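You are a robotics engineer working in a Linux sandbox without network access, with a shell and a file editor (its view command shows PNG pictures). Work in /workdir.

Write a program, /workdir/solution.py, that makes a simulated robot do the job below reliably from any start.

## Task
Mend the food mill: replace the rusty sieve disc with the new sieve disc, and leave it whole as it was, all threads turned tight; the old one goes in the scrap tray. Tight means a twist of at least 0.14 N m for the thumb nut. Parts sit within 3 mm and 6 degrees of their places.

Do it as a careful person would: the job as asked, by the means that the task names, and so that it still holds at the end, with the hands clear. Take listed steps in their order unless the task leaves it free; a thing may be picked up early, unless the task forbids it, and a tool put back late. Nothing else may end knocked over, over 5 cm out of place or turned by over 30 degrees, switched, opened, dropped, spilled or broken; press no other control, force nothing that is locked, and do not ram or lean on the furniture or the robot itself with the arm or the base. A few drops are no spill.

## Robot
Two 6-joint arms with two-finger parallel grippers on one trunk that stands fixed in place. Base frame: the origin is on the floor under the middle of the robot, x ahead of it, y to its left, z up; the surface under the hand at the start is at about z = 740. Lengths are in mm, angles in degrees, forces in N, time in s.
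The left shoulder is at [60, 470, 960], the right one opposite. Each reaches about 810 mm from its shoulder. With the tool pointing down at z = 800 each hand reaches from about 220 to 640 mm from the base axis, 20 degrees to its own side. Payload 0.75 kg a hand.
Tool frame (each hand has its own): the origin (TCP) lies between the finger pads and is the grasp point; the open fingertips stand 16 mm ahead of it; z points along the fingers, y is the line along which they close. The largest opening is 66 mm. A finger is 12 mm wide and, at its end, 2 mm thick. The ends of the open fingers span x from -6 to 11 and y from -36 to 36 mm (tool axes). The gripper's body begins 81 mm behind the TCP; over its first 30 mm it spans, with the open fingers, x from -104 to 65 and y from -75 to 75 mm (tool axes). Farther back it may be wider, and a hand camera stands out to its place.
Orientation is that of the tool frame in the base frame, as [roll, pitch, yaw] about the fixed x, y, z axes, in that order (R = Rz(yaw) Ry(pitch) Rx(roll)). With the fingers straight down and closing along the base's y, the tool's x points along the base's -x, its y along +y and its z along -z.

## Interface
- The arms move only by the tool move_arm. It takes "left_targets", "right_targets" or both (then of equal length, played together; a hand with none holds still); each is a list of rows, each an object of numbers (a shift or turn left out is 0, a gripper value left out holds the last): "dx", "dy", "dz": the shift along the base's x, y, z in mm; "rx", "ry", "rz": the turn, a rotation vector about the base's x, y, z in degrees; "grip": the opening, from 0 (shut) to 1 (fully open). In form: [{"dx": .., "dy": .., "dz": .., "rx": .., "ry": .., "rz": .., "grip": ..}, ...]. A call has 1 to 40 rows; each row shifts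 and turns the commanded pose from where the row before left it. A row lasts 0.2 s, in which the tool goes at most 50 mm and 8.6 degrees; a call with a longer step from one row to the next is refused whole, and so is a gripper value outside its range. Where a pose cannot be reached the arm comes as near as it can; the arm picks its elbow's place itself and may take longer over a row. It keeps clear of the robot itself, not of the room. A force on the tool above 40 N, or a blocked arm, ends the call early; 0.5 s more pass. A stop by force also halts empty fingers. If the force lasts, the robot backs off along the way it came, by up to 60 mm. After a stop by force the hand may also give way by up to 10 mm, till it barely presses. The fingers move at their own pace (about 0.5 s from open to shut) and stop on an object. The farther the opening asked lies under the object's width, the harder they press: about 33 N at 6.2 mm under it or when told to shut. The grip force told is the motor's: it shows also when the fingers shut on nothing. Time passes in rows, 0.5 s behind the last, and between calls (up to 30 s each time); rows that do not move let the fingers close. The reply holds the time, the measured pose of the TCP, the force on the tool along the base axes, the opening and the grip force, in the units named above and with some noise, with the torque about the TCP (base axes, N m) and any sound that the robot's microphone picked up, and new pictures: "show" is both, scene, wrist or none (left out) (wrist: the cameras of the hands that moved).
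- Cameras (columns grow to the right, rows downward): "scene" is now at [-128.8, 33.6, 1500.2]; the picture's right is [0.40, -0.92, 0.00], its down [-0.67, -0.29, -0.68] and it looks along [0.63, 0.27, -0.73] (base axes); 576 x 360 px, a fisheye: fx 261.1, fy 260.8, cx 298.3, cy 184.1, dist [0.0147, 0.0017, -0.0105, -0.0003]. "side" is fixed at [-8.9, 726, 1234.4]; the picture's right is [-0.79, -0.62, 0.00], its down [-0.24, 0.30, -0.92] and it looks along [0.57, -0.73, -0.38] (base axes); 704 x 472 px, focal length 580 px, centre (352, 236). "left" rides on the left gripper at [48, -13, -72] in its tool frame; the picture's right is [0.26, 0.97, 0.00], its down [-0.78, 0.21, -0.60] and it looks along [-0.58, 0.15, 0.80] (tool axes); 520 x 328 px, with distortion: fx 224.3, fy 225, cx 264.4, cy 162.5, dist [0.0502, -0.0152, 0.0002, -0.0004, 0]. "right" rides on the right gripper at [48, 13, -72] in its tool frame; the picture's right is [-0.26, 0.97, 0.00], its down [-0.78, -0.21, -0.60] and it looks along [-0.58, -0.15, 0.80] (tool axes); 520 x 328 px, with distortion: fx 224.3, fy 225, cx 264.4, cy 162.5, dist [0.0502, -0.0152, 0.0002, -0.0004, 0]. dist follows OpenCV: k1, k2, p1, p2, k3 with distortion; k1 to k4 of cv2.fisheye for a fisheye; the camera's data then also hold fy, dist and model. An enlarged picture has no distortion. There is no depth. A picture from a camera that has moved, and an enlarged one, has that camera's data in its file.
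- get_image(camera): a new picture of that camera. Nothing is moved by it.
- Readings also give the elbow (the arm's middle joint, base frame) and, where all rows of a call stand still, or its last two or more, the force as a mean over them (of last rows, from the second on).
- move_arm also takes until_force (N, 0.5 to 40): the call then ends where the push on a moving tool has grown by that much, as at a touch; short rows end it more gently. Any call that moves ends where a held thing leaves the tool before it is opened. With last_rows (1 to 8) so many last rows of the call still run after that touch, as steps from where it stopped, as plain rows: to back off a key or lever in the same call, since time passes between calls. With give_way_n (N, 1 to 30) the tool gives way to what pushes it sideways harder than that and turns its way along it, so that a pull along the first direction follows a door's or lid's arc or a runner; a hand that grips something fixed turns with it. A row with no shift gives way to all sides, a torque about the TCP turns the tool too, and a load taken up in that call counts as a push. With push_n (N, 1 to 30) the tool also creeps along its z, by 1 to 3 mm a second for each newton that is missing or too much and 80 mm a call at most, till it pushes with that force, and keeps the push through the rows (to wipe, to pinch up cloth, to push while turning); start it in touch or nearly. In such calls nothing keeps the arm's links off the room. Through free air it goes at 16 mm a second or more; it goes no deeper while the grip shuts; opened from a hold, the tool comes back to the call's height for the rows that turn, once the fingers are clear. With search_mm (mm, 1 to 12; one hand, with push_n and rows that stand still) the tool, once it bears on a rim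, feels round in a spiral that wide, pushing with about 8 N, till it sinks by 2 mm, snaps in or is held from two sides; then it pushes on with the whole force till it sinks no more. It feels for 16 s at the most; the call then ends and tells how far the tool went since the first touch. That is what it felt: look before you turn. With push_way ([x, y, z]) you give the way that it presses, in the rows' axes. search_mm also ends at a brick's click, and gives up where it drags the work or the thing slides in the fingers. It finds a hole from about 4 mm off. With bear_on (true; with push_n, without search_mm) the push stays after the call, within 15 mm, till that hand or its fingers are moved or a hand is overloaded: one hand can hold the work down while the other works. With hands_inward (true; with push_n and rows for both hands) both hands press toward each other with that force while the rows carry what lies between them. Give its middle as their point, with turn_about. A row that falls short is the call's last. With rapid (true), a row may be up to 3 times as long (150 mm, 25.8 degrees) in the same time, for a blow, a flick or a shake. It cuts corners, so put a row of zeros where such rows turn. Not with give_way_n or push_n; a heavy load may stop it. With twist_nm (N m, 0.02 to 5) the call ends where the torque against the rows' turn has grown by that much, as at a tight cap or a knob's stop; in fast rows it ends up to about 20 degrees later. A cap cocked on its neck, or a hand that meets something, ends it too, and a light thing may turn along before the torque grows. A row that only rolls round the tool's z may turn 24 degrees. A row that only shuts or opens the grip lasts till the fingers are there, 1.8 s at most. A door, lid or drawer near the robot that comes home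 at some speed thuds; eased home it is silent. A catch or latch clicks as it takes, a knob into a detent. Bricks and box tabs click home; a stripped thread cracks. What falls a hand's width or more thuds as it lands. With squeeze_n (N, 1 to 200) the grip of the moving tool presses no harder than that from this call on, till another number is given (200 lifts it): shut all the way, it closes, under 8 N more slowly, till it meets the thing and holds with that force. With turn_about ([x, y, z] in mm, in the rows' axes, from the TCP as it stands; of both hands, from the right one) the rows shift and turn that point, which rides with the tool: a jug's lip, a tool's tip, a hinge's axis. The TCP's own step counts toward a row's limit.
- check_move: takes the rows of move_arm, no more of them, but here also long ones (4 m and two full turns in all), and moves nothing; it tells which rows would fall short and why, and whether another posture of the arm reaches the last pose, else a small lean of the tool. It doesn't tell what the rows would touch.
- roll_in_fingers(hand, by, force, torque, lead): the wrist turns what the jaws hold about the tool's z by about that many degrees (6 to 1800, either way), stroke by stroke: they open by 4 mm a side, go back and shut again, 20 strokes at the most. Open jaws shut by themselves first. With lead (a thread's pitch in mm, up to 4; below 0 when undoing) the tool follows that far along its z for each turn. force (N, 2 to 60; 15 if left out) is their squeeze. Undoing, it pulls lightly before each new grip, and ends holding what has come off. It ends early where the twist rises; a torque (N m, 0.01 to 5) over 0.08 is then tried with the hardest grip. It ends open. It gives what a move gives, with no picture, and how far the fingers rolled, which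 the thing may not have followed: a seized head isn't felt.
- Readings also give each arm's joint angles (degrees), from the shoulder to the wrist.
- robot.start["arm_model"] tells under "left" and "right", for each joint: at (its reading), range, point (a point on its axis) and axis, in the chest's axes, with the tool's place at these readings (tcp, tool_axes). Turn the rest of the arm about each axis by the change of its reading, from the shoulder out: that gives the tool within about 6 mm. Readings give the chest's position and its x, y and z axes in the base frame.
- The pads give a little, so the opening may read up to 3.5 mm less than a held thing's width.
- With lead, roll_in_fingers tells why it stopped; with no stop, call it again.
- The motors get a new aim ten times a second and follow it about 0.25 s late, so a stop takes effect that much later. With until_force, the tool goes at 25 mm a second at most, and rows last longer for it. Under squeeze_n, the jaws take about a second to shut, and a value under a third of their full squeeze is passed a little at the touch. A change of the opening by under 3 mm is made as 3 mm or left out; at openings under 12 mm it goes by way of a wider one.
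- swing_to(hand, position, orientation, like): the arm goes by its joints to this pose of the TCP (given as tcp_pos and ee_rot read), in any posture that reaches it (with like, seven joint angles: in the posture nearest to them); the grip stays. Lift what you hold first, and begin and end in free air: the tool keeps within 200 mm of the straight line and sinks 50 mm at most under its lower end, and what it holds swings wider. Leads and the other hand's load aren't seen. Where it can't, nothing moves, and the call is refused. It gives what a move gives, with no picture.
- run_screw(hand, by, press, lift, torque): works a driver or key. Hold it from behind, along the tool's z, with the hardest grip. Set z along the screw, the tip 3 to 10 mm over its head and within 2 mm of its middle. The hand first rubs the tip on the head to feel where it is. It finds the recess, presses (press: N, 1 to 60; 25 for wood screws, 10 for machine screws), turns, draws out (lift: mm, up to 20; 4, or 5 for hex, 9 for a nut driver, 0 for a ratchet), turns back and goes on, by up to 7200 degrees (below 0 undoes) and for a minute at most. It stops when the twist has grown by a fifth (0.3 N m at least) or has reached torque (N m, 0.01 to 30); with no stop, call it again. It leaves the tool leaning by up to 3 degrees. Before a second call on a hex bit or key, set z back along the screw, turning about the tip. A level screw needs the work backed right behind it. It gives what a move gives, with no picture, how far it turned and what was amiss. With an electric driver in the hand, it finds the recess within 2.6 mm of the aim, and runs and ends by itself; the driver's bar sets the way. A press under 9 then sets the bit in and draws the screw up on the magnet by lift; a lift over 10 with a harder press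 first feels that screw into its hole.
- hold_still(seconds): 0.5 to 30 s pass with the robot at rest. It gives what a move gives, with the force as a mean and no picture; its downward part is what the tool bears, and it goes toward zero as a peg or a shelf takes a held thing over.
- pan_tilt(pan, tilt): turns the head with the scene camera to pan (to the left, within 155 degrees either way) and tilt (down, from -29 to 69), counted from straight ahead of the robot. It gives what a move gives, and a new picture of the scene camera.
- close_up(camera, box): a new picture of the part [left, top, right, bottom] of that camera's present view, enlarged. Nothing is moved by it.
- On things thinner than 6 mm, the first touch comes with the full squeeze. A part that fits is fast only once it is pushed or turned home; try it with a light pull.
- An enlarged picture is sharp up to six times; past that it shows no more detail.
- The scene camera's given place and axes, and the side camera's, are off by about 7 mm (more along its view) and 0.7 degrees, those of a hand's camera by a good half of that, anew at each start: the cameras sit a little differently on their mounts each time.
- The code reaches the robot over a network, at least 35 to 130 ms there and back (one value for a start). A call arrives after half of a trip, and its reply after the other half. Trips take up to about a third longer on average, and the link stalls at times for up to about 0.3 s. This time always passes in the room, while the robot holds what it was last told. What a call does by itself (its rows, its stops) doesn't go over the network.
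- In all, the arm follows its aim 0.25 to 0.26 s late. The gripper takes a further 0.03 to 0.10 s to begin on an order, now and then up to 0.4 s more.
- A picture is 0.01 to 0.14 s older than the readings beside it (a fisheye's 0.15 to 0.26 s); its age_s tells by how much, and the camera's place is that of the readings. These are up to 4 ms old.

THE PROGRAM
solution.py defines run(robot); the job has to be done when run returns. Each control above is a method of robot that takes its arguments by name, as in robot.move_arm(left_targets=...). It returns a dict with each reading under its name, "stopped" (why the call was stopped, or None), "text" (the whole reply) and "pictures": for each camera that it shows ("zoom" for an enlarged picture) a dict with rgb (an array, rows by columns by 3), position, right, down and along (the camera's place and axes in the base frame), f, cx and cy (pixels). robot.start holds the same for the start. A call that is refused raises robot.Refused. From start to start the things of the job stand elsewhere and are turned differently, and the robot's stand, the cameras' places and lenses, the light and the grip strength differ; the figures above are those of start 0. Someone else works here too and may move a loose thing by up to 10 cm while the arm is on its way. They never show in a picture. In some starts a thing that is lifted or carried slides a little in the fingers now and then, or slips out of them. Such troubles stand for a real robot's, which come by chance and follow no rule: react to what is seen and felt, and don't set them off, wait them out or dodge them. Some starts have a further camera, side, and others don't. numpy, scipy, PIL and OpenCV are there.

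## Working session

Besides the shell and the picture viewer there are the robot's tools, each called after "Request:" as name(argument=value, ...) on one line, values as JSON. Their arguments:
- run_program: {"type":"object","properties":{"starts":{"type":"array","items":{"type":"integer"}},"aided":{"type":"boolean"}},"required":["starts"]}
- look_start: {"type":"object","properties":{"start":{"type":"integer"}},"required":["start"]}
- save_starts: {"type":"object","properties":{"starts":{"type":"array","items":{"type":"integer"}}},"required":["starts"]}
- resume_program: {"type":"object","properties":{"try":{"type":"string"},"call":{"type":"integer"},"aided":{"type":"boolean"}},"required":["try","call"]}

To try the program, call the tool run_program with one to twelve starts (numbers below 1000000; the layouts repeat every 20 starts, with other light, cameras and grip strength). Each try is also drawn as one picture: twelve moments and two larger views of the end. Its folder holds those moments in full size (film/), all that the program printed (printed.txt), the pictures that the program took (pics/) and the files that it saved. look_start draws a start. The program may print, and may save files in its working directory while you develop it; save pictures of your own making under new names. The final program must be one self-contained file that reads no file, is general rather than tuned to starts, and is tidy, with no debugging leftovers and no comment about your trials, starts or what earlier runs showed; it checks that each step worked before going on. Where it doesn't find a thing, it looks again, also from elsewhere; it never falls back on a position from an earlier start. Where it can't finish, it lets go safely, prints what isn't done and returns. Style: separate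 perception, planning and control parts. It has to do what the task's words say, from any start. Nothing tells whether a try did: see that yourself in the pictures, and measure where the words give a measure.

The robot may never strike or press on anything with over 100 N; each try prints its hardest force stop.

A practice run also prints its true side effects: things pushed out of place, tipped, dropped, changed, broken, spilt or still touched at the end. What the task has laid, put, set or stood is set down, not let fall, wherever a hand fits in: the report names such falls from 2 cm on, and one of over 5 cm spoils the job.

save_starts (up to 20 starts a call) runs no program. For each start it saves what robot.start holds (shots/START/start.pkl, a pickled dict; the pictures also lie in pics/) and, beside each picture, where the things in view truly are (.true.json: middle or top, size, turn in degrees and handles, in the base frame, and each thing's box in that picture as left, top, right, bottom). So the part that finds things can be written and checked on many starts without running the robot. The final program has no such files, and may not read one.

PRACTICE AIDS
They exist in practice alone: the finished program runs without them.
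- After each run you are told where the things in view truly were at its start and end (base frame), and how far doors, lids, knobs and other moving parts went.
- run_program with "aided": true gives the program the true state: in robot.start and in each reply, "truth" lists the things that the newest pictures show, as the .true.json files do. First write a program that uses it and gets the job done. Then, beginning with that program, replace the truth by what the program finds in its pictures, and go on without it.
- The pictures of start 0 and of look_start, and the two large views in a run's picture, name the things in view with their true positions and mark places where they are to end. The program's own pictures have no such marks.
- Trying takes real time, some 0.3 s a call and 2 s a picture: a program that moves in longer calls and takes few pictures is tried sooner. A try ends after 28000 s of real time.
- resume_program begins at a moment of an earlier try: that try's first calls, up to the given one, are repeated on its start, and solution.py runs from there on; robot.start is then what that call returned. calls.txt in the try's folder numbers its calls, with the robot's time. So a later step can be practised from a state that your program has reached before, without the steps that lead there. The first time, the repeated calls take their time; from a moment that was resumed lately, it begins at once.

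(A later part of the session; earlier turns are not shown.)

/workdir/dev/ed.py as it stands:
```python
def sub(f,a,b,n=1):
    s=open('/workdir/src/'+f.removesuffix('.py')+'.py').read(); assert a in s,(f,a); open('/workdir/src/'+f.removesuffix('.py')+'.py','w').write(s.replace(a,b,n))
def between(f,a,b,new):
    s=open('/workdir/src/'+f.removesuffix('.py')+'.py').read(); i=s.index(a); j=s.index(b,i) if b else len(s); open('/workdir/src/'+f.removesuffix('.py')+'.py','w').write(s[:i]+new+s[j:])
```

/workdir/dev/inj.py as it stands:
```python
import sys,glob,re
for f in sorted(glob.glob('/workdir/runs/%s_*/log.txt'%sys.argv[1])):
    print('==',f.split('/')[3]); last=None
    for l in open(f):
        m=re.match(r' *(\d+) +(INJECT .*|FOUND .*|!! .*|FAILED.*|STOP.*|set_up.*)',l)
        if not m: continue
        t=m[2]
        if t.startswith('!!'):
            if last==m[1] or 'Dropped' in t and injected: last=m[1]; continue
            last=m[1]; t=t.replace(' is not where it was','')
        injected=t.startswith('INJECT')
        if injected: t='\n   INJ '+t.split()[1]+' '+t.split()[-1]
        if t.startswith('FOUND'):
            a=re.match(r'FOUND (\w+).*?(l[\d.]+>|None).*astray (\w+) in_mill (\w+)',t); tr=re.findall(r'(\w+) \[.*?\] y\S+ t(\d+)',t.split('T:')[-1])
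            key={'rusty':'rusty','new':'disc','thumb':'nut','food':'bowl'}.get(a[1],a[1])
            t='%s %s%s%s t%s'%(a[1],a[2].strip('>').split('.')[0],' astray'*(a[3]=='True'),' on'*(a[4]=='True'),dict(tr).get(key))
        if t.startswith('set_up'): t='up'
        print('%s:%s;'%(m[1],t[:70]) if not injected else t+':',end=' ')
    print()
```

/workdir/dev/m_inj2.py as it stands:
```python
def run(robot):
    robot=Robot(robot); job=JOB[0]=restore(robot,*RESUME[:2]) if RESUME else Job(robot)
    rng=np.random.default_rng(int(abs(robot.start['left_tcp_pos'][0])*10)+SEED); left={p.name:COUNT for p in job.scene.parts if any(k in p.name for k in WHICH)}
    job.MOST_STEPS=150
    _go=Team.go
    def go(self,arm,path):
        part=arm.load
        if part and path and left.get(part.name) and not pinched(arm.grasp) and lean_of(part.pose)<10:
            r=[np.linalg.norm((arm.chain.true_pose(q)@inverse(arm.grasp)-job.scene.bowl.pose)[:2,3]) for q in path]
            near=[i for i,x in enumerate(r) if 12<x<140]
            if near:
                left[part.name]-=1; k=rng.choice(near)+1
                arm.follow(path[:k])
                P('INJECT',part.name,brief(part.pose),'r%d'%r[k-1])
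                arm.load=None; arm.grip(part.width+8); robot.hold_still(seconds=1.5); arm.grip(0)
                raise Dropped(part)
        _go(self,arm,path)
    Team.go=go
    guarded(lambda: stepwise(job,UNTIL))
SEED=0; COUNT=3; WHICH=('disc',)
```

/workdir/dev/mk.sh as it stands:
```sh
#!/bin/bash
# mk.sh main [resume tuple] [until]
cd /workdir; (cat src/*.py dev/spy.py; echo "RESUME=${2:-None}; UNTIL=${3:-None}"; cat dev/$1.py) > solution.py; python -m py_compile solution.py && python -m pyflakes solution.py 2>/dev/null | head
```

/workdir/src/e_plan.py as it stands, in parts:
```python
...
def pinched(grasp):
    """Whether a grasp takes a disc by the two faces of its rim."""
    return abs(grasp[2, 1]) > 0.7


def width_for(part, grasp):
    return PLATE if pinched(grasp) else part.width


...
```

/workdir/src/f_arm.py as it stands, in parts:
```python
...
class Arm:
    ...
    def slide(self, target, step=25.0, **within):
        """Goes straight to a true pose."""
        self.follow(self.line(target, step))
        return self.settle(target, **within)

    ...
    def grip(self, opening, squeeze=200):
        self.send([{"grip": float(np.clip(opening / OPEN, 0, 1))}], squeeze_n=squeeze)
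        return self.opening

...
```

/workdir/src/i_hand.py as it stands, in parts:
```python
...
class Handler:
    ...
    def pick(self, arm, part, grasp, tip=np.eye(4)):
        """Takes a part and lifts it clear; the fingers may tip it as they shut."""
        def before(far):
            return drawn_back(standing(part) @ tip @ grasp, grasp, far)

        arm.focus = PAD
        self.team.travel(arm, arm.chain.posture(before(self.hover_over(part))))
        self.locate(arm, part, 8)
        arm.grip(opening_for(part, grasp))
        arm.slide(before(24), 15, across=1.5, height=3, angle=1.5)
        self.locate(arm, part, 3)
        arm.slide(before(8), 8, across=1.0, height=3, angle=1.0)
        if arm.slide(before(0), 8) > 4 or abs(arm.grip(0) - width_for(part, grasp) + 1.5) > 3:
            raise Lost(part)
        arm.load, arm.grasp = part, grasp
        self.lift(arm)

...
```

```bash
cd /workdir; grep -v "refit\|settle\|anchor\|sightings" runs/055_start22/log.txt | head -30 | cut -c1-170; echo; grep -v "refit\|settle\|anchor\|sightings" runs/056_start33/log.txt | head -60 | cut -c1-190
```

```text
 366  CHECKPOINT next: put the rusty disc in the scrap tray 256s 151MB
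 366  SEATS {}
 366  scrap()
 366    take(rusty disc, function)
 366      set_up(rusty disc)
 366        pick(left, rusty disc, <55.1 1.0 1.6 y-90.0 l90.0>, <1.2 -7.0 8.2 y100.0 l34.0>)
 368          locate(left, rusty disc, 8)
 370          grip(left, 66.00) -> 66.10 F[-1.1 -0.2 -0.6]
 371          locate(left, rusty disc, 3)
 376          grip(left, 0) -> 2.50 F[-1.8 -0.4  5.6]
 379            feel_grip(left)
 380            = feel_grip True 
 380          lift(left) -> None F[-0.6  0.8 -0.6]
 380        put_down(left, <318.0 180.0 768.1 y71.6 l32.0>)
 381          feel_grip(left)
 382          = feel_grip True 
 388          lower(left, <337.3 225.4 800.2 y-18.4 l122.0>) -> -5.59 F[-0.6  0.3  1.3]
 389            grip(left, 66.00) -> 65.70 F[-0.9  0.3 -1. ]
 390          withdraw(left, rusty disc) -> None F[ 1.2  0.2 -1.2]
 390        inspect(rusty disc)
 394          identify(rusty disc, [V5,V6]) -> [<320.3 187.6 739.3 y180.0 l1.4>,0.61] 
 394        = inspect [V5,V6] 
 394      = set_up True 
 394      pick(left, rusty disc, <-3.4 0.6 24.4 y170.0 l154.0>)
 395        locate(left, rusty disc, 8)
 397        grip(left, 34.20) -> 34.70 F[ 1.2 -2.2 -0.9]
 399        locate(left, rusty disc, 3)
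 403        grip(left, 0) -> 18.70 F[ 1.3 -1.8 -0.3]
 406          feel_grip(left)
 407          = feel_grip True 

 318  CHECKPOINT next: put the rusty disc in the scrap tray 221s 151MB
 318  SEATS {}
 318  scrap()
 318    take(rusty disc, function)
 318      set_up(rusty disc)
 318        pick(left, rusty disc, <55.1 1.0 1.6 y-90.0 l90.0>, <0.6 -3.4 15.7 y100.0 l42.0>)
 320          locate(left, rusty disc, 8)
 322          grip(left, 66.00) -> 66.10 F[ 0.  -0.6  0.7]
 324          locate(left, rusty disc, 3)
 331          grip(left, 0) -> 4.90 F[-1.2 -0.8  6. ]
 331        !! pick Lost [the rusty disc is not where it was]
 331      !! set_up Lost [the rusty disc is not where it was]
 331    !! take Lost [the rusty disc is not where it was]
 331  !! scrap Lost [the rusty disc is not where it was]
 331  CHECKPOINT next: find the rusty disc 229s 161MB
 331  SEATS {}
 331  recover(rusty disc)
 331    clear_hands()
 333      grip(left, 41.90) -> 41.40 F[ 0.9 -0.5 -0.1]
 334    find(rusty disc)
 339      inspect(rusty disc)
 343        identify(rusty disc, [V7,V8]) -> [<305.9 30.0 768.1 y-120.7 l150.2>,0.59] 
 343      = inspect [V7,V8] 
 343    = find [V7,V8] 
 343  FOUND rusty disc <305.9 30.0 768.1 y-179.2 l150.2> mid [305.46  36.49 756.69] astray False in_mill False  T: bowl [421, -59, 821] y-93.0 t0; rusty [305, 39, 756] y118.0 t151
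 343  CHECKPOINT next: put the rusty disc in the scrap tray 241s 161MB
 343  SEATS {}
 343  scrap()
 343    take(rusty disc, function)
 343      set_up(rusty disc)
 343        pick(left, rusty disc, <55.1 1.0 1.6 y-90.0 l90.0>, <0.8 -0.7 20.8 y97.1 l14.5>)
 344          locate(left, rusty disc, 8)
 346          grip(left, 66.00) -> 65.40 F[ 1.4 -1.1 -0.7]
 348          locate(left, rusty disc, 3)
 353          grip(left, 0) -> 3.80 F[-1.9 -1.5  7.9]
 356            feel_grip(left)
 357            = feel_grip True 
 357          lift(left) -> None F[ 0.9 -1.  -0.6]
 357        put_down(left, <298.0 40.0 768.1 y59.0 l32.0>)
 358          feel_grip(left)
 359          = feel_grip True 
 365          lower(left, <325.7 82.5 800.0 y-31.0 l122.0>) -> -5.67 F[-0.7  1.5  0.1]
 366            grip(left, 66.00) -> 65.00 F[-3.6  1.5  4.9]
 367          withdraw(left, rusty disc) -> None F[-0.8  1.  -1.3]
 367        inspect(rusty disc)
 372          identify(rusty disc, [V13,V14]) -> [<307.5 51.8 739.4 y0.0 l0.0>,0.65] 
 372        = inspect [V13,V14] 
 372      = set_up True 
 372      pick(left, rusty disc, <-1.7 3.0 24.4 y120.0 l154.0>)
 373        locate(left, rusty disc, 8)
 375        grip(left, 34.20) -> 33.80 F[ 1.4 -0.1 -1.9]
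 376        locate(left, rusty disc, 3)
 380        grip(left, 0) -> 18.60 F[ 0.1 -1.2  0.1]
 383          feel_grip(left)
 384          = feel_grip True 
 384        lift(left) -> None F[ 0.8 -2.4 -1.2]
 384    = take left  T: bowl [421, -59, 821] y-93.0 t0; disc [334, -361, 753] y-35.0 t0; rusty [308, 53, 798] y25.0 t0
 384    put_down(left, <425.5 193.2 744.0 y-60.1 l0.0>, scrap tray)
 385      feel_grip(left)
 386      = feel_grip True 
```

```bash
cd /workdir/dev; cat > e1.py <<'E'
from ed import *
sub('i_hand','''        if arm.slide(before(0), 8) > 4 or abs(arm.grip(0) - width_for(part, grasp) + 1.5) > 3:
''','''        askew = 6 if pinched(grasp) else 3
        if arm.slide(before(0), 8) > 4 or abs(arm.grip(0) - width_for(part, grasp) + 1.5) > askew:
''')
E
python e1.py; cd ..; bash dev/mk.sh m_multi "[('054_start22',363,'put on the new'),('054_start33',315,'put on the new'),('054_start34',299,'put on the new'),('054_start24',430,'put on the paddle'),('054_start20',465,'put on the paddle'),('054_start30',369,'put on the paddle'),('054_start31',409,'put on the paddle'),('054_start32',407,'put on the paddle')]"; for c in "34 299" "24 430" "20 465" "30 369" "31 409" "32 407"; do set -- $c; sed -n "$2p" runs/054_start$1/calls.txt; done
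```

```text
299 615.3 s move_arm
430 884.6 s move_arm
465 958.2 s move_arm
369 755.5 s move_arm
409 892.9 s move_arm
407 864.1 s move_arm
```

Request:
resume_program(try="054_start34", call=299, aided=true)

```text
start 34: the program ran to its end; ended at 774 s after 75 calls; force stops 0; side effects: none; picture: runs/057_start34/film.png
truly, at the start (base frame, mm): food mill bowl middle [437.0, -36.0, 821.0], turned -104.0 degrees; sieve disc middle [412.0, -328.0, 753.0], turned -178.0 degrees; mill paddle middle [419.0, -91.0, 821.0], turned -104.0 degrees; mill bridge middle [422.0, -80.0, 843.0], turned -104.0 degrees; mill crank middle [399.0, -97.0, 883.0], turned -143.0 degrees; thumb nut middle [422.0, -80.0, 894.0], turned -104.0 degrees; rusty sieve disc middle [422.0, -80.0, 786.0], turned -104.0 degrees; scrap tray top [475.0, 245.0, 744.0], turned -90.0 degrees; scrap tray middle [475.0, 245.0, 752.0], turned -90.0 degrees; leaflet middle [714.0, -39.0, 873.0], turned -99.0 degrees
truly, at the end (base frame, mm): food mill bowl middle [434.0, -48.0, 821.0], turned -107.0 degrees; sieve disc middle [412.0, -328.0, 753.0], turned -178.0 degrees; mill paddle middle [297.0, -244.0, 784.0], turned -101.0 degrees; mill bridge middle [581.0, -372.0, 751.0], turned -172.0 degrees; mill crank middle [462.0, -456.0, 759.0], turned 138.0 degrees; thumb nut middle [478.0, -232.0, 748.0], turned -132.0 degrees; rusty sieve disc middle [477.0, 243.0, 757.0], turned -129.0 degrees; scrap tray top [475.0, 245.0, 744.0], turned -90.0 degrees; scrap tray middle [475.0, 245.0, 752.0], turned -90.0 degrees
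resumed ('054_start34', 299, 'put on the new') 615.3 615.3
DONE {}
```

Request:
resume_program(try="054_start24", call=430, aided=true)

```text
start 24: the program ran to its end; ended at 1091 s after 111 calls; force stops 0; side effects: none; picture: runs/058_start24/film.png
truly, at the start (base frame, mm): food mill bowl middle [365.0, 0.0, 821.0], turned -65.0 degrees; sieve disc middle [475.0, -279.0, 753.0], turned -96.0 degrees; mill paddle middle [386.0, -54.0, 821.0], turned -65.0 degrees; mill bridge middle [381.0, -43.0, 843.0], turned -65.0 degrees; mill crank middle [374.0, -71.0, 883.0], turned -105.0 degrees; thumb nut middle [381.0, -43.0, 894.0], turned -65.0 degrees; rusty sieve disc middle [381.0, -43.0, 786.0], turned -65.0 degrees; scrap tray top [425.0, 295.0, 744.0], turned -90.0 degrees; scrap tray middle [425.0, 295.0, 752.0], turned -90.0 degrees; leaflet middle [645.0, 78.0, 873.0], turned -91.0 degrees
truly, at the end (base frame, mm): food mill bowl middle [365.0, -2.0, 821.0], turned -67.0 degrees; sieve disc middle [380.0, -46.0, 786.0], turned 68.0 degrees; mill paddle middle [282.0, -196.0, 784.0], turned -134.0 degrees; mill bridge middle [486.0, -454.0, 751.0], turned -178.0 degrees; mill crank middle [312.0, -336.0, 759.0], turned -85.0 degrees; thumb nut middle [371.0, -211.0, 748.0], turned 152.0 degrees; rusty sieve disc middle [425.0, 292.0, 757.0], turned -142.0 degrees; scrap tray top [425.0, 297.0, 744.0], turned -90.0 degrees; scrap tray middle [425.0, 297.0, 752.0], turned -90.0 degrees
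resumed ('054_start24', 430, 'put on the paddle') 884.6 884.6
DONE {}
```

Request:
resume_program(try="054_start20", call=465, aided=true)

```text
start 20: the program ran to its end; ended at 1145 s after 112 calls; force stops 0; side effects: fm sieve was dropped, not set down; fm sieve old was dropped, not set down; picture: runs/059_start20/film.png
truly, at the start (base frame, mm): food mill bowl middle [439.0, -46.0, 821.0], turned -48.0 degrees; sieve disc middle [534.0, -342.0, 753.0], turned 177.0 degrees; mill paddle middle [475.0, -92.0, 821.0], turned -48.0 degrees; mill bridge middle [467.0, -84.0, 843.0], turned -48.0 degrees; mill crank middle [468.0, -112.0, 883.0], turned -88.0 degrees; thumb nut middle [467.0, -84.0, 894.0], turned -48.0 degrees; rusty sieve disc middle [467.0, -84.0, 786.0], turned -48.0 degrees; scrap tray top [525.0, 295.0, 744.0], turned -90.0 degrees; scrap tray middle [525.0, 295.0, 752.0], turned -90.0 degrees; leaflet middle [734.0, 58.0, 873.0], turned -93.0 degrees
truly, at the end (base frame, mm): food mill bowl middle [440.0, -48.0, 821.0], turned -50.0 degrees; sieve disc middle [468.0, -86.0, 786.0], turned 57.0 degrees; mill paddle middle [378.0, -393.0, 784.0], turned -125.0 degrees; mill bridge middle [322.0, -222.0, 751.0], turned -76.0 degrees; mill crank middle [455.0, -498.0, 759.0], turned 166.0 degrees; thumb nut middle [444.0, -264.0, 748.0], turned -146.0 degrees; rusty sieve disc middle [526.0, 293.0, 757.0], turned 61.0 degrees; scrap tray top [525.0, 295.0, 744.0], turned -90.0 degrees; scrap tray middle [525.0, 295.0, 752.0], turned -90.0 degrees
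resumed ('054_start20', 465, 'put on the paddle') 958.2 958.2
DONE {}
```

Request:
resume_program(try="054_start31", call=409, aided=true)

```text
start 31: the program ran to its end; ended at 1124 s after 126 calls; force stops 0; side effects: none; picture: runs/060_start31/film.png
truly, at the start (base frame, mm): food mill bowl middle [352.0, -76.0, 821.0], turned -41.0 degrees; sieve disc middle [503.0, -418.0, 753.0], turned 37.0 degrees; mill paddle middle [394.0, -117.0, 821.0], turned -41.0 degrees; mill bridge middle [385.0, -110.0, 843.0], turned -41.0 degrees; mill crank middle [389.0, -138.0, 883.0], turned -81.0 degrees; thumb nut middle [385.0, -110.0, 894.0], turned -41.0 degrees; rusty sieve disc middle [385.0, -110.0, 786.0], turned -41.0 degrees; scrap tray top [525.0, 195.0, 744.0], turned -90.0 degrees; scrap tray middle [525.0, 195.0, 752.0], turned -90.0 degrees
truly, at the end (base frame, mm): food mill bowl middle [354.0, -78.0, 821.0], turned -41.0 degrees; sieve disc middle [387.0, -112.0, 786.0], turned 9.0 degrees; mill paddle middle [348.0, -468.0, 784.0], turned -79.0 degrees; mill bridge middle [284.0, -278.0, 751.0], turned 85.0 degrees; mill crank middle [525.0, -275.0, 759.0], turned -133.0 degrees; thumb nut middle [404.0, -294.0, 748.0], turned 68.0 degrees; rusty sieve disc middle [527.0, 193.0, 757.0], turned -148.0 degrees; scrap tray top [525.0, 195.0, 744.0], turned -90.0 degrees; scrap tray middle [525.0, 195.0, 752.0], turned -90.0 degrees
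resumed ('054_start31', 409, 'put on the paddle') 892.9 892.9
DONE {}
```

Request:
resume_program(try="054_start32", call=407, aided=true)

```text
start 32: the program ran to its end; ended at 1101 s after 123 calls; force stops 0; side effects: none; picture: runs/061_start32/film.png
truly, at the start (base frame, mm): food mill bowl middle [342.0, -88.0, 821.0], turned -76.0 degrees; sieve disc middle [408.0, -370.0, 753.0], turned 19.0 degrees; mill paddle middle [352.0, -145.0, 821.0], turned -76.0 degrees; mill bridge middle [349.0, -134.0, 843.0], turned -76.0 degrees; mill crank middle [337.0, -159.0, 883.0], turned -116.0 degrees; thumb nut middle [349.0, -134.0, 894.0], turned -76.0 degrees; rusty sieve disc middle [349.0, -134.0, 786.0], turned -76.0 degrees; scrap tray top [425.0, 195.0, 744.0], turned -90.0 degrees; scrap tray middle [425.0, 195.0, 752.0], turned -90.0 degrees
truly, at the end (base frame, mm): food mill bowl middle [343.0, -90.0, 821.0], turned -76.0 degrees; sieve disc middle [351.0, -135.0, 786.0], turned 134.0 degrees; mill paddle middle [503.0, -272.0, 784.0], turned -130.0 degrees; mill bridge middle [319.0, -507.0, 751.0], turned 125.0 degrees; mill crank middle [466.0, -505.0, 759.0], turned 122.0 degrees; thumb nut middle [301.0, -305.0, 748.0], turned 54.0 degrees; rusty sieve disc middle [426.0, 193.0, 757.0], turned -161.0 degrees; scrap tray top [425.0, 195.0, 744.0], turned -90.0 degrees; scrap tray middle [425.0, 195.0, 752.0], turned -90.0 degrees
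resumed ('054_start32', 407, 'put on the paddle') 864.1 864.1
DONE {}
```

```bash
cd /workdir; cat src/j_nut.py; cd dev; for r in 057 058 059 060 061; do python inj.py $r; done
```

```text
class NutDriver:
    """Turns the thumb nut stroke by stroke, bearing down on it so that the mill stays put."""

    PITCH = 1.0
    PRESS = 7.0                         # N; more where the nut is tight
    TIGHT = 0.28                        # N m

    def __init__(self, team, eyes, scene):
        self.team, self.eyes, self.scene, self.nut = team, eyes, scene, scene.nut
        self.arm = self.tilt = self.azimuths = None
        self.tight = False

    def plan(self):
        """Chooses the arm, and the sweep of its strokes."""
        top = raised(self.scene.seat(self.nut), self.nut.rest)
        options = [(*stroke_range(arm.chain, top), arm) for arm in self.team.nearest_first(top[:3, 3])]
        options = [option for option in options if option[1]]
        if not options:
            raise Trouble("no arm can turn the thumb nut")
        self.tilt, self.azimuths, self.arm = max(options, key=lambda option: len(option[1]) // 4 - option[0])

    def tool_at(self, azimuth):
        return stroke_pose(self.nut.pose, azimuth, self.tilt)

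    @property
    def azimuth(self):
        middle = np.mean(self.azimuths)
        return middle + wrap(azimuth_of(-self.arm.tool[:3, 0]) - middle)

    def measure(self, shift=4):
        """Sees from the hand where the mill is; gives the nut's height over its seat."""
        scene, nut = self.scene, self.nut
        view = self.eyes.look(self.arm, scene.bowl.outline, 0)
        scene.follow_mill([view], shift)
        nut.pose = raised(scene.seat(nut), scene.off_seat(nut)[1])
        if not scene.refit(nut, [view], np.diag([0.4, 0.4, shift, 0, 0, 0])[:3], least=0.25):
            raise Lost(nut)
        return scene.off_seat(nut)[1]

    def approach(self, azimuth):
        """Brings the open fingers round the nut."""
        arm = self.arm
        arm.focus = np.zeros(3)
        self.team.travel(arm, posture_over(arm.chain, self.tool_at(azimuth), 35))
        self.measure(8)
        arm.grip(self.nut.width + 12)
        arm.slide(raised(self.tool_at(azimuth), 15), 10, across=1.0, height=3, angle=1.0)
        arm.slide(self.tool_at(azimuth), 8, across=1.0, height=2, angle=1.0)

    def grasp(self, azimuth, firm):
        """Centres the fingers on the nut, shuts them and bears down."""
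        arm = self.arm
        arm.settle(self.tool_at(azimuth), across=0.5, height=1.2, angle=0.6)
        if abs(arm.grip(0, 30) - self.nut.width + 1) > 2.5:
            raise Lost(self.nut)
        arm.press(self.PRESS + 5 * firm)

    def turn_to(self, azimuth, step=23.0, **options):
        """Turns the hand, as it stands, about the spindle; False if the twist stopped it."""
        arm, path = self.arm, [self.arm.q]
        way, hub = azimuth - self.azimuth, pose(carry(arm.tool, (0, 0, PAD[2])))
        for by in np.linspace(0, way, int(abs(way) / step) + 2)[1:]:
            path.append(arm.chain.true_joints(hub @ upright(0, 0, 0, by) @ inverse(hub) @ arm.tool, path[-1])
                        if self.tilt else arm.q - by * np.eye(6)[5])
            if path[-1] is None:
                raise Trouble("the arm can't follow the thumb nut round")
        done = arm.follow(path[1:], free=False, **options)
        if not done and "torque" not in str(arm.reply["stopped"]):
            self.let_go()
            self.leave()
            raise Lost(self.scene.bowl)
        return done

    def stroke(self, end, **options):
        """Turns the nut briskly; False if the twist stopped it."""
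        return self.turn_to((self.azimuth + end) / 2, **options) and self.turn_to(end, **options)

    def let_go(self):
        self.arm.relax()
        self.arm.grip(self.nut.width + 12)

    def leave(self):
        self.arm.follow(straight(self.arm.chain, self.arm.q, 35 * UP))

    def unscrew(self):
        """Undoes the nut until it rises no more."""
        self.plan()
        self.tight = False
        start, end = self.azimuths[0], self.azimuths[-1]
        rise = self.PITCH * (end - start) / 360
        self.approach(start)
        heights = [self.measure()]
        while len(heights) < 3 or heights[-1] < 0.7 * self.nut.rest or heights[-1] - heights[-3] > 1.2 * rise:
            if len(heights) * rise > 2.5 * self.nut.rest:
                raise Trouble("the thumb nut doesn't come loose")
            firm = heights[-1] < 1.2 and heights[-1] - heights[0] < 0.5
            self.grasp(start, firm)
            if firm:
                self.turn_to(start + 40, 4)
            self.stroke(end)
            self.let_go()
            self.turn_to(start)
            heights.append(self.measure())
        self.leave()

    def creep(self, end):
        """Turns the nut on by little steps, while the fingers stay in place on it; True once it is tight."""
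        arm, lowest, twists = self.arm, self.arm.tool[2, 3] - 4, [0.0]
        while self.azimuth > end and arm.tool[2, 3] > lowest and len(twists) < 60:
            self.turn_to(self.azimuth - (2 if twists[-1] > self.TIGHT else 4 if twists[-1] > 0.1 else 12), 6)
            twists.append(arm.torque[2])
            if min(twists[-2:]) > self.TIGHT:
                return True
        return False

    def screw_on(self):
        """Runs the nut down its thread and turns it tight."""
        self.plan()
        start, end = self.azimuths[-1], self.azimuths[0]
        drop = self.PITCH * (start - end) / 360
        self.approach(start)
        checked = tight = False
        for _ in range(int(2.5 * self.nut.rest / drop)):
            careful = self.measure() < drop + 0.8 or checked
            self.grasp(start, careful)
            tight = careful and self.creep(end)
            checked = not careful and not self.stroke(end, twist_nm=0.2)
            self.let_go()
            if tight:
                break
            self.turn_to(start)
        self.tight = tight and self.measure() < 1.5
        self.leave()
== 057_start34
316:rusty l76 astray t77; 316:up; 
== 058_start24
445:new l102 astray t103; 445:up; 
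== 059_start20
480:new l2 astray t0; 480:up; 
== 060_start31
424:new l42 astray t43; 424:up; 
== 061_start32
435:new l177 t180; 435:up; 
```

```bash
cd /workdir; cp -r src src_bak_061; sed -i 's/^SEED=0; COUNT=3/SEED=1; COUNT=2/' dev/m_inj2.py; bash dev/mk.sh m_inj2 None "'put on the paddle'"
```

```text
(no output)
```

Request:
run_program(starts=[35,36,37,38,39,40,62,66], aided=true)

```text
start 35: the program ran to its end; ended at 677 s after 324 calls; force stops 0; side effects: fm sieve old was dropped, not set down; picture: runs/062_start35/film.png
truly, at the start (base frame, mm): food mill bowl middle [364.0, -108.0, 821.0], turned -88.0 degrees; sieve disc middle [301.0, -399.0, 753.0], turned -35.0 degrees; mill paddle middle [363.0, -166.0, 821.0], turned -88.0 degrees; mill bridge middle [362.0, -154.0, 843.0], turned -88.0 degrees; mill crank middle [345.0, -177.0, 883.0], turned -127.0 degrees; thumb nut middle [362.0, -154.0, 894.0], turned -88.0 degrees; rusty sieve disc middle [362.0, -154.0, 786.0], turned -88.0 degrees; scrap tray top [475.0, 195.0, 744.0], turned -90.0 degrees; scrap tray middle [475.0, 195.0, 752.0], turned -90.0 degrees; leaflet middle [628.0, -137.0, 873.0], turned -94.0 degrees
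truly, at the end (base frame, mm): food mill bowl middle [365.0, -108.0, 821.0], turned -88.0 degrees; sieve disc middle [301.0, -399.0, 753.0], turned -35.0 degrees; mill paddle middle [568.0, -453.0, 784.0], turned -178.0 degrees; mill bridge middle [458.0, -571.0, 751.0], turned -165.0 degrees; mill crank middle [442.0, -428.0, 759.0], turned 132.0 degrees; thumb nut middle [420.0, -329.0, 748.0], turned -150.0 degrees; rusty sieve disc middle [495.0, -77.0, 753.0], turned -104.0 degrees; scrap tray top [475.0, 195.0, 744.0], turned -90.0 degrees; scrap tray middle [475.0, 195.0, 752.0], turned -90.0 degrees
FAILED the rusty disc is not where it was ['put the rusty disc in the scrap tray', 'put on the new disc', 'put on the paddle', 'put on the bridge', 'put on the crank', 'put on the thumb nut', 'turn the thumb nut tight', 'check the mill']

start 36: the program ran to its end; ended at 904 s after 377 calls; force stops 0; side effects: fm sieve old was dropped, not set down; picture: runs/062_start36/film.png
truly, at the start (base frame, mm): food mill bowl middle [399.0, -139.0, 821.0], turned -80.0 degrees; sieve disc middle [348.0, -442.0, 753.0], turned 75.0 degrees; mill paddle middle [405.0, -197.0, 821.0], turned -80.0 degrees; mill bridge middle [403.0, -185.0, 843.0], turned -80.0 degrees; mill crank middle [389.0, -210.0, 883.0], turned -120.0 degrees; thumb nut middle [403.0, -185.0, 894.0], turned -80.0 degrees; rusty sieve disc middle [403.0, -185.0, 786.0], turned -80.0 degrees; scrap tray top [475.0, 195.0, 744.0], turned -90.0 degrees; scrap tray middle [475.0, 195.0, 752.0], turned -90.0 degrees
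truly, at the end (base frame, mm): food mill bowl middle [400.0, -139.0, 821.0], turned -80.0 degrees; sieve disc middle [348.0, -442.0, 753.0], turned 75.0 degrees; mill paddle middle [613.0, -477.0, 784.0], turned -169.0 degrees; mill bridge middle [561.0, -594.0, 751.0], turned 179.0 degrees; mill crank middle [488.0, -451.0, 759.0], turned 128.0 degrees; thumb nut middle [469.0, -349.0, 748.0], turned 64.0 degrees; rusty sieve disc middle [401.0, -167.0, 818.0], turned -174.0 degrees; scrap tray top [475.0, 195.0, 744.0], turned -90.0 degrees; scrap tray middle [475.0, 195.0, 752.0], turned -90.0 degrees
FAILED the rusty disc has fallen so that it can't be taken ['find the rusty disc', 'take the rusty disc out of the bowl', 'put the rusty disc in the scrap tray', 'put on the new disc', 'put on the paddle', 'put on the bridge', 'put on the crank', 'put on the thumb nut', 'turn the thumb nut tight', 'check the mill']

start 37: the program ran to its end; ended at 1166 s after 554 calls; force stops 0; side effects: fm sieve old was dropped, not set down; fm sieve was dropped, not set down; picture: runs/062_start37/film.png
truly, at the start (base frame, mm): food mill bowl middle [348.0, -85.0, 821.0], turned -38.0 degrees; sieve disc middle [463.0, -353.0, 753.0], turned -99.0 degrees; mill paddle middle [391.0, -123.0, 821.0], turned -38.0 degrees; mill bridge middle [382.0, -116.0, 843.0], turned -38.0 degrees; mill crank middle [388.0, -144.0, 883.0], turned -77.0 degrees; thumb nut middle [382.0, -116.0, 894.0], turned -38.0 degrees; rusty sieve disc middle [382.0, -116.0, 786.0], turned -38.0 degrees; scrap tray top [475.0, 245.0, 744.0], turned -90.0 degrees; leaflet middle [679.0, -201.0, 873.0], turned -81.0 degrees; scrap tray middle [475.0, 245.0, 752.0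], turned -90.0 degrees
truly, at the end (base frame, mm): food mill bowl middle [349.0, -86.0, 821.0], turned -39.0 degrees; sieve disc middle [383.0, -118.0, 786.0], turned 14.0 degrees; mill paddle middle [614.0, -519.0, 784.0], turned -44.0 degrees; mill bridge middle [305.0, -392.0, 751.0], turned -60.0 degrees; mill crank middle [459.0, -507.0, 759.0], turned 165.0 degrees; thumb nut middle [381.0, -269.0, 748.0], turned -101.0 degrees; rusty sieve disc middle [477.0, 244.0, 757.0], turned -72.0 degrees; scrap tray top [475.0, 245.0, 744.0], turned -90.0 degrees; scrap tray middle [475.0, 245.0, 752.0], turned -90.0 degrees
DONE {'rusty disc': 2, 'new disc': 2}

start 38: the program ran to its end; ended at 1435 s after 725 calls; force stops 0; side effects: none; picture: runs/062_start38/film.png
truly, at the start (base frame, mm): food mill bowl middle [385.0, -88.0, 821.0], turned -116.0 degrees; sieve disc middle [409.0, -456.0, 753.0], turned 137.0 degrees; mill paddle middle [356.0, -138.0, 821.0], turned -116.0 degrees; mill bridge middle [361.0, -128.0, 843.0], turned -116.0 degrees; mill crank middle [335.0, -140.0, 883.0], turned -156.0 degrees; thumb nut middle [361.0, -128.0, 894.0], turned -116.0 degrees; rusty sieve disc middle [361.0, -128.0, 786.0], turned -116.0 degrees; scrap tray top [475.0, 195.0, 744.0], turned -90.0 degrees; scrap tray middle [475.0, 195.0, 752.0], turned -90.0 degrees; leaflet middle [718.0, -68.0, 873.0], turned -86.0 degrees
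truly, at the end (base frame, mm): food mill bowl middle [385.0, -88.0, 821.0], turned -116.0 degrees; sieve disc middle [403.0, -336.0, 756.0], turned 159.0 degrees; mill paddle middle [292.0, -344.0, 784.0], turned -118.0 degrees; mill bridge middle [558.0, -375.0, 751.0], turned 173.0 degrees; mill crank middle [474.0, -291.0, 759.0], turned -145.0 degrees; thumb nut middle [380.0, -321.0, 748.0], turned 148.0 degrees; rusty sieve disc middle [479.0, 194.0, 757.0], turned -27.0 degrees; scrap tray top [475.0, 195.0, 744.0], turned -90.0 degrees; scrap tray middle [475.0, 195.0, 752.0], turned -90.0 degrees
FAILED the new disc is not where it was ['find the new disc', 'put on the new disc', 'put on the paddle', 'put on the bridge', 'put on the crank', 'put on the thumb nut', 'turn the thumb nut tight', 'check the mill']

start 39: the program ran to its end; ended at 1311 s after 631 calls; force stops 0; side effects: fm sieve old was dropped, not set down; fm sieve was dropped, not set down; picture: runs/062_start39/film.png
truly, at the start (base frame, mm): food mill bowl middle [438.0, -37.0, 821.0], turned -103.0 degrees; sieve disc middle [334.0, -311.0, 753.0], turned -125.0 degrees; mill paddle middle [421.0, -92.0, 821.0], turned -103.0 degrees; mill bridge middle [424.0, -81.0, 843.0], turned -103.0 degrees; mill crank middle [401.0, -98.0, 883.0], turned -143.0 degrees; thumb nut middle [424.0, -81.0, 894.0], turned -103.0 degrees; rusty sieve disc middle [424.0, -81.0, 786.0], turned -103.0 degrees; scrap tray top [475.0, 295.0, 744.0], turned -90.0 degrees; scrap tray middle [475.0, 295.0, 752.0], turned -90.0 degrees; leaflet middle [714.0, -151.0, 873.0], turned -83.0 degrees
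truly, at the end (base frame, mm): food mill bowl middle [437.0, -38.0, 821.0], turned -104.0 degrees; sieve disc middle [423.0, -81.0, 786.0], turned -28.0 degrees; mill paddle middle [536.0, -254.0, 784.0], turned -92.0 degrees; mill bridge middle [465.0, -525.0, 751.0], turned -159.0 degrees; mill crank middle [457.0, -396.0, 759.0], turned 159.0 degrees; thumb nut middle [458.0, -284.0, 748.0], turned 169.0 degrees; rusty sieve disc middle [477.0, 295.0, 757.0], turned 56.0 degrees; scrap tray top [475.0, 295.0, 744.0], turned -90.0 degrees; scrap tray middle [475.0, 295.0, 752.0], turned -90.0 degrees
DONE {'rusty disc': 2, 'new disc': 3}

start 40: the program ran to its end; ended at 1026 s after 449 calls; force stops 0; side effects: fm sieve old is still touched; fm sieve old was dropped, not set down; picture: runs/062_start40/film.png
truly, at the start (base frame, mm): food mill bowl middle [439.0, -46.0, 821.0], turned -48.0 degrees; sieve disc middle [534.0, -342.0, 753.0], turned 177.0 degrees; mill paddle middle [475.0, -92.0, 821.0], turned -48.0 degrees; mill bridge middle [467.0, -84.0, 843.0], turned -48.0 degrees; mill crank middle [468.0, -112.0, 883.0], turned -88.0 degrees; thumb nut middle [467.0, -84.0, 894.0], turned -48.0 degrees; rusty sieve disc middle [467.0, -84.0, 786.0], turned -48.0 degrees; scrap tray top [525.0, 295.0, 744.0], turned -90.0 degrees; scrap tray middle [525.0, 295.0, 752.0], turned -90.0 degrees
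truly, at the end (base frame, mm): food mill bowl middle [440.0, -50.0, 821.0], turned -51.0 degrees; sieve disc middle [534.0, -342.0, 753.0], turned 177.0 degrees; mill paddle middle [513.0, -537.0, 784.0], turned -119.0 degrees; mill bridge middle [384.0, -361.0, 751.0], turned -42.0 degrees; mill crank middle [301.0, -235.0, 759.0], turned -146.0 degrees; thumb nut middle [444.0, -263.0, 748.0], turned -147.0 degrees; scrap tray top [525.0, 295.0, 744.0], turned -90.0 degrees; scrap tray middle [525.0, 295.0, 752.0], turned -90.0 degrees
FAILED the rusty disc is nowhere to be seen ['find the rusty disc', 'put the rusty disc in the scrap tray', 'put on the new disc', 'put on the paddle', 'put on the bridge', 'put on the crank', 'put on the thumb nut', 'turn the thumb nut tight', 'check the mill']

start 62: the program ran to its end; ended at 1097 s after 526 calls; force stops 0; side effects: none; picture: runs/062_start62/film.png
truly, at the start (base frame, mm): food mill bowl middle [430.0, -99.0, 821.0], turned -128.0 degrees; sieve disc middle [537.0, -382.0, 753.0], turned 34.0 degrees; mill paddle middle [391.0, -142.0, 821.0], turned -128.0 degrees; mill bridge middle [398.0, -133.0, 843.0], turned -128.0 degrees; mill crank middle [370.0, -139.0, 883.0], turned -168.0 degrees; thumb nut middle [398.0, -133.0, 894.0], turned -128.0 degrees; rusty sieve disc middle [398.0, -133.0, 786.0], turned -128.0 degrees; scrap tray top [525.0, 245.0, 744.0], turned -90.0 degrees; scrap tray middle [525.0, 245.0, 752.0], turned -90.0 degrees; leaflet middle [747.0, -78.0, 873.0], turned -88.0 degrees
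truly, at the end (base frame, mm): food mill bowl middle [429.0, -99.0, 821.0], turned -128.0 degrees; sieve disc middle [398.0, -132.0, 786.0], turned -124.0 degrees; mill paddle middle [280.0, -296.0, 784.0], turned 118.0 degrees; mill bridge middle [482.0, -531.0, 751.0], turned 172.0 degrees; mill crank middle [369.0, -426.0, 759.0], turned 124.0 degrees; thumb nut middle [426.0, -329.0, 748.0], turned 27.0 degrees; rusty sieve disc middle [528.0, 244.0, 757.0], turned -74.0 degrees; scrap tray top [525.0, 245.0, 744.0], turned -90.0 degrees; scrap tray middle [525.0, 245.0, 752.0], turned -90.0 degrees
DONE {'rusty disc': 1, 'new disc': 2}

start 66: the program ran to its end; ended at 1123 s after 532 calls; force stops 0; side effects: fm sieve was dropped, not set down; fm sieve old was dropped, not set down; picture: runs/062_start66/film.png
truly, at the start (base frame, mm): food mill bowl middle [354.0, -102.0, 821.0], turned -61.0 degrees; sieve disc middle [320.0, -451.0, 753.0], turned -137.0 degrees; mill paddle middle [379.0, -155.0, 821.0], turned -61.0 degrees; mill bridge middle [373.0, -145.0, 843.0], turned -61.0 degrees; mill crank middle [368.0, -173.0, 883.0], turned -101.0 degrees; thumb nut middle [373.0, -145.0, 894.0], turned -61.0 degrees; rusty sieve disc middle [373.0, -145.0, 786.0], turned -61.0 degrees; scrap tray top [425.0, 195.0, 744.0], turned -90.0 degrees; scrap tray middle [425.0, 195.0, 752.0], turned -90.0 degrees; leaflet middle [683.0, -46.0, 873.0], turned -81.0 degrees
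truly, at the end (base frame, mm): food mill bowl middle [354.0, -103.0, 821.0], turned -61.0 degrees; sieve disc middle [374.0, -146.0, 786.0], turned 2.0 degrees; mill paddle middle [536.0, -343.0, 784.0], turned -136.0 degrees; mill bridge middle [485.0, -538.0, 751.0], turned 158.0 degrees; mill crank middle [461.0, -425.0, 759.0], turned 153.0 degrees; thumb nut middle [424.0, -317.0, 748.0], turned 167.0 degrees; rusty sieve disc middle [427.0, 194.0, 757.0], turned 180.0 degrees; scrap tray top [426.0, 198.0, 744.0], turned -91.0 degrees; scrap tray middle [426.0, 198.0, 752.0], turned -91.0 degrees
DONE {'rusty disc': 1, 'new disc': 2}
```

```bash
cd /workdir/dev; python inj.py 062 | cut -c1-900
```

```text
== 062_start35

   INJ rusty r71: 303:rusty l0 astray t0; 303:up; 316:!! put_down Trouble [there is no clear way for the right arm]; 
   INJ rusty r102: 320:FAILED the rusty disc is not where it was; 
== 062_start36

   INJ rusty r59: 333:!! recover Trouble [the rusty disc is nowhere to be seen]; 339:food l0 t0; 347:rusty l101 astray t101; 347:up; 347:!! rescue Trouble [the rusty disc has fallen so that it can't be taken; 353:food l0 t0; 361:rusty l100 astray t101; 361:up; 361:!! rescue Trouble [the rusty disc has fallen so that it can't be taken; 367:food l0 t0; 375:rusty l101 astray t101; 375:up; 375:!! rescue Trouble [the rusty disc has fallen so that it can't be taken; 375:FAILED the rusty disc has fallen so that it can't be taken; 
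== 062_start37

   INJ rusty r109: 320:rusty l179 t180; 320:up; 348:!! locate Lost [the rusty disc]; 357:rusty l0 t0; 
   INJ new r80: 419:new l103 astray t104; 419:up; 
   INJ new r115: 496:new l0 t0; 
== 062_start38

   INJ rusty r136: 297:rusty l0 t0; 
   INJ new r112: 366:new l150 t151; 366:up; 393:!! set_up Lost [the new disc]; 402:new l150 t151; 402:up; 431:!! set_up Lost [the new disc]; 440:new l151 t151; 440:up; 469:!! set_up Lost [the new disc]; 478:new l150 t151; 478:up; 504:!! set_up Lost [the new disc]; 513:new l150 t151; 513:up; 541:!! set_up Lost [the new disc]; 550:new l151 t151; 550:up; 575:!! set_up Lost [the new disc]; 584:new l150 t151; 584:up; 609:!! set_up Lost [the new disc]; 618:new l151 t151; 618:up; 647:!! set_up Lost [the new disc]; 656:new l151 t151; 656:up; 684:!! set_up Lost [the new disc]; 693:new l150 t151; 693:up; 724:!! set_up Lost [the new disc]; 724:FAILED the new disc is not where it was; 
== 062_start39

   INJ rusty r66: 323:rusty l0 astray t0; 323:up; 
   INJ rusty r96: 364:rusty l180 t180; 364:up; 
   INJ new r107: 459:new l180 t180; 459:up; 
   INJ new r48: 516:new l131 astray t133; 516:up; 549:!! locate Lost [the new disc]; 558:new l0 t0; 
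== 062_start40

   INJ rusty r125: 330:!! recover Trouble [the rusty disc is nowhere to be seen]; 336:food l0 t0; 369:!! recover Trouble [the rusty disc is nowhere to be seen]; 375:food l0 t0; 408:!! recover Trouble [the rusty disc is nowhere to be seen]; 414:food l0 t0; 447:!! recover Trouble [the rusty disc is nowhere to be seen]; 447:FAILED the rusty disc is nowhere to be seen; 
== 062_start62

   INJ rusty r123: 308:rusty l180 t180; 308:up; 
   INJ new r86: 389:new l0 astray t0; 389:up; 
   INJ new r112: 426:new l180 t180; 426:up; 
== 062_start66

   INJ rusty r110: 305:rusty l0 t0; 
   INJ new r38: 359:new l132 astray t133; 359:up; 
   INJ new r124: 437:new l178 t180; 437:up; 
```

```bash
cd /workdir; F='grep -v refit\|settle\|anchor\|sightings'; $F runs/062_start35/log.txt | awk '$1>=303 || /File|Error/' | cut -c1-200 | head -60; echo; $F runs/062_start38/log.txt | awk '$1>=366 && $1<=402' | cut -c1-200;  echo; $F runs/062_start40/log.txt | awk '$1>=268 && $1<=330' | cut -c1-200
```

```text
 303          fit_on_spindle(rusty disc, [V64,V65,V66,V67], [0,4,8,12]) -> [<359.4 -146.1 773.3 y-86.4 l0.3>,0.33] 
 303        search_bowl(rusty disc, [V64,V65,V66,V67]) -> True 
 303      = peer [V64,V65,V66,V67] 
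 303    = find [V64,V65,V66,V67] 
 303  FOUND rusty disc <422.7 -180.6 831.0 y175.1 l0.7> mid [ 422.54 -180.54  844.19] astray True in_mill False  T: bowl [365, -108, 821] y-88.0 t0; rusty [425, -190, 845] y-93.0 t0
 303  CHECKPOINT next: take the rusty disc out of the bowl 361s 290MB
 303  SEATS {}
 303  rescue(rusty disc)
 303    set_up(rusty disc)
 303      pick(right, rusty disc, <-0.8 -0.6 25.0 y40.0 l180.0>, <0.0 0.0 0.0 y0.0 l0.0>)
 304        locate(right, rusty disc, 8)
 306        grip(right, 34.20) -> 33.80 F[1.1 1.4 1. ]
 307        locate(right, rusty disc, 3)
 311        grip(right, 0) -> 19.70 F[-0.8 -1.3  0. ]
 314          feel_grip(right)
 315          = feel_grip True 
 315        lift(right) -> None F[1.3 1.3 0.2]
 315      put_down(right, <418.0 -20.0 740.0 y-8.5 l0.0>)
 316      !! put_down Trouble [there is no clear way for the right arm]
 316    !! set_up Trouble [there is no clear way for the right arm]
 316  !! rescue Trouble [there is no clear way for the right arm]
 316  empty_hands()
 316    clear_hands()
 316    lay_aside(right, [ 423.1  -180.87  902.04])
 316      put_down(right, <418.0 -20.0 740.0 y-57.8 l0.0>)
 317        INJECT rusty disc <446.4 -94.1 866.2 y-129.6 l0.5> r102
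 318        grip(right, 28.20) -> 27.80 F[ 2.4  2.6 -0.3]
 320        grip(right, 0) -> 0.00 F[2.7 2.4 0.2]
 320      !! put_down Dropped [the rusty disc is not where it was]
 320    !! lay_aside Dropped [the rusty disc is not where it was]
 320  !! empty_hands Dropped [the rusty disc is not where it was]
 320  FAILED the rusty disc is not where it was
 320  CHECKPOINT failed 390s 290MB
 320  Traceback (most recent call last):
  File "solution.py", line 2402, in mend
    step(*things)
    ~~~~^^^^^^^^^
  File "solution.py", line 2616, in g
    try: r=f(self,*a,**k)
           ~^^^^^^^^^^^^^
  File "solution.py", line 2555, in rescue
    if not self.set_up(part):
           ~~~~~~~~~~~^^^^^^
  File "solution.py", line 2616, in g
    try: r=f(self,*a,**k)
           ~^^^^^^^^^^^^^
  File "solution.py", line 2442, in set_up
    self.handler.put_down(arms[chain], place)
    ~~~~~~~~~~~~~~~~~~~~~^^^^^^^^^^^^^^^^^^^^
  File "solution.py", line 2616, in g
    try: r=f(self,*a,**k)
           ~^^^^^^^^^^^^^
  File "solution.py", line 2147, in put_down
    self.team.travel(arm, arm.chain.posture(raised(at @ arm.grasp, HOVER)))
    ~~~~~~~~~~~~~~~~^^^^^^^^^^^^^^^^^^^^^^^^^^^^^^^^^^^^^^^^^^^^^^^^^^^^^^^
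  File "solution.py", line 1875, in travel
    self.go(arm, path)
    ~~~~~~~^^^^^^^^^^^
  File "solution.py", line 2748, in go
    _go(self,arm,path)

 366        identify(new disc, [V87,V88]) -> [<407.7 -347.0 767.4 y-100.8 l150.3>,0.62] 
 366      = inspect [V87,V88] 
 366    = find [V87,V88] 
 366  FOUND new disc <407.7 -347.0 767.4 y-137.2 l150.3> mid [ 407.82 -340.49  755.99] astray False in_mill False  T: bowl [385, -88, 821] y-116.0 t0; disc [403, -337, 756] y159.0 t151; rusty [479, 19
 366  CHECKPOINT next: put on the new disc 425s 293MB
 366  SEATS {}
 366  install(new disc)
 366    uncover(new disc)
 366    = uncover False 
 366    take(new disc, function)
 366      set_up(new disc)
 366        pick(right, new disc, <55.1 -1.0 1.6 y90.0 l90.0>, <-3.4 3.9 24.0 y-67.7 l71.3>)
 367          locate(right, new disc, 8)
 369          grip(right, 66.00) -> 65.90 F[ 0.2  0.4 -1.2]
 370          locate(right, new disc, 3)
 375          grip(right, 0) -> 0.00 F[ 0.4 -0.2 -0.8]
 378            feel_grip(right)
 379            = feel_grip False 
 379          lift(right) -> None F[ 0.5  1.1 -0.4]
 379        put_down(right, <478.0 -500.0 768.1 y115.9 l32.0>)
 380          feel_grip(right)
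 381          = feel_grip False 
 387          lower(right, <458.8 -458.3 798.7 y-154.1 l122.0>) -> -8.12 F[-0.5 -0.2  0.4]
 388            grip(right, 66.00) -> 65.90 F[-0.7  0.2  0. ]
 389          withdraw(right, new disc) -> None F[ 2.2  1.7 -0.9]
 389        inspect(new disc)
 393          identify(new disc, [V93,V94]) -> [None,0.00] 
 393      !! set_up Lost [the new disc is not where it was]
 393    !! take Lost [the new disc is not where it was]
 393  !! install Lost [the new disc is not where it was]
 393  CHECKPOINT next: find the new disc 446s 293MB
 393  SEATS {}
 393  recover(new disc)
 393    clear_hands()
 393    find(new disc)
 398      inspect(new disc)
 402        identify(new disc, [V99,V100]) -> [<407.6 -347.0 767.7 y-138.1 l150.3>,0.63] 
 402      = inspect [V99,V100] 
 402    = find [V99,V100] 
 402  FOUND new disc <407.6 -347.0 767.7 y114.7 l150.3> mid [ 407.69 -340.48  756.32] astray False in_mill False  T: bowl [385, -88, 821] y-116.0 t0; disc [403, -337, 756] y159.0 t151; rusty [479, 194
 402  CHECKPOINT next: put on the new disc 466s 293MB
 402  SEATS {}
 402  install(new disc)
 402    uncover(new disc)
 402    = uncover False 
 402    take(new disc, function)
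 402      set_up(new disc)
 402        pick(right, new disc, <55.1 -1.0 1.6 y90.0 l90.0>, <5.0 1.4 24.0 y177.5 l71.3>)

 270        lower(right, <514.0 -519.7 816.6 y173.2 l153.6>) -> -0.92 F[ 0.  -0.5  0.7]
 271          grip(right, 32.20) -> 31.80 F[ 1.1  0.4 -0.4]
 272        withdraw(right, paddle) -> None F[-1.9  0.7 -1.4]
 272    = lay_aside None  T: bowl [440, -50, 821] y-51.0 t0
 272  = remove None  T: bowl [440, -50, 821] y-51.0 t0; paddle [513, -537, 784] y-119.0 t0
 272  CHECKPOINT next: put the rusty disc in the scrap tray 341s 295MB
 272  SEATS {'rusty disc': [0.0, 0.0, 0.0, 0.0]}
 272  scrap()
 272    take(rusty disc, function)
 272      pick(right, rusty disc, <2.2 -2.7 24.4 y-50.0 l154.0>)
 273        locate(right, rusty disc, 8)
 275        grip(right, 34.20) -> 34.90 F[4.2 2.3 0.2]
 276        locate(right, rusty disc, 3)
 280        grip(right, 0) -> 20.00 F[3.1 2.4 0.9]
 288          feel_grip(right)
 289          = feel_grip True 
 289        lift(right) -> None F[ 2.8  0.7 -0.7]
 289    = take right  T: bowl [440, -50, 821] y-51.0 t0; disc [534, -342, 753] y177.0 t0; rusty [466, -88, 943] y-52.0 t0
 289    lay_aside(right, [300.   0. 740.], function)
 289      put_down(right, <298.0 -20.0 740.0 y-97.9 l0.0>)
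 290        INJECT rusty disc <347.5 -35.4 949.2 y-84.9 l5.8> r125
 291        grip(right, 28.20) -> 28.00 F[-0.7 -0.7 -0.4]
 293        grip(right, 0) -> 0.00 F[-0.2  0.2 -1.5]
 293      !! put_down Dropped [the rusty disc is not where it was]
 293    !! lay_aside Dropped [the rusty disc is not where it was]
 293  !! scrap Dropped [the rusty disc is not where it was]
 293  CHECKPOINT next: find the rusty disc 357s 295MB
 293  SEATS {}
 293  recover(rusty disc)
 293    clear_hands()
 295      grip(right, 41.90) -> 41.90 F[-1.9 -2.5 -2.3]
 296    find(rusty disc)
 296      peer(rusty disc)
 304          fit_on_spindle(rusty disc, [V64,V65,V66,V67], [0,4,8,12]) -> [<464.3 -84.0 776.5 y-50.3 l2.4>,0.32] 
 304        search_bowl(rusty disc, [V64,V65,V66,V67]) -> False 
 330    uncover(rusty disc)
 330    = uncover False 
 330  !! recover Trouble [the rusty disc is nowhere to be seen]
 330  empty_hands()
 330    clear_hands()
```

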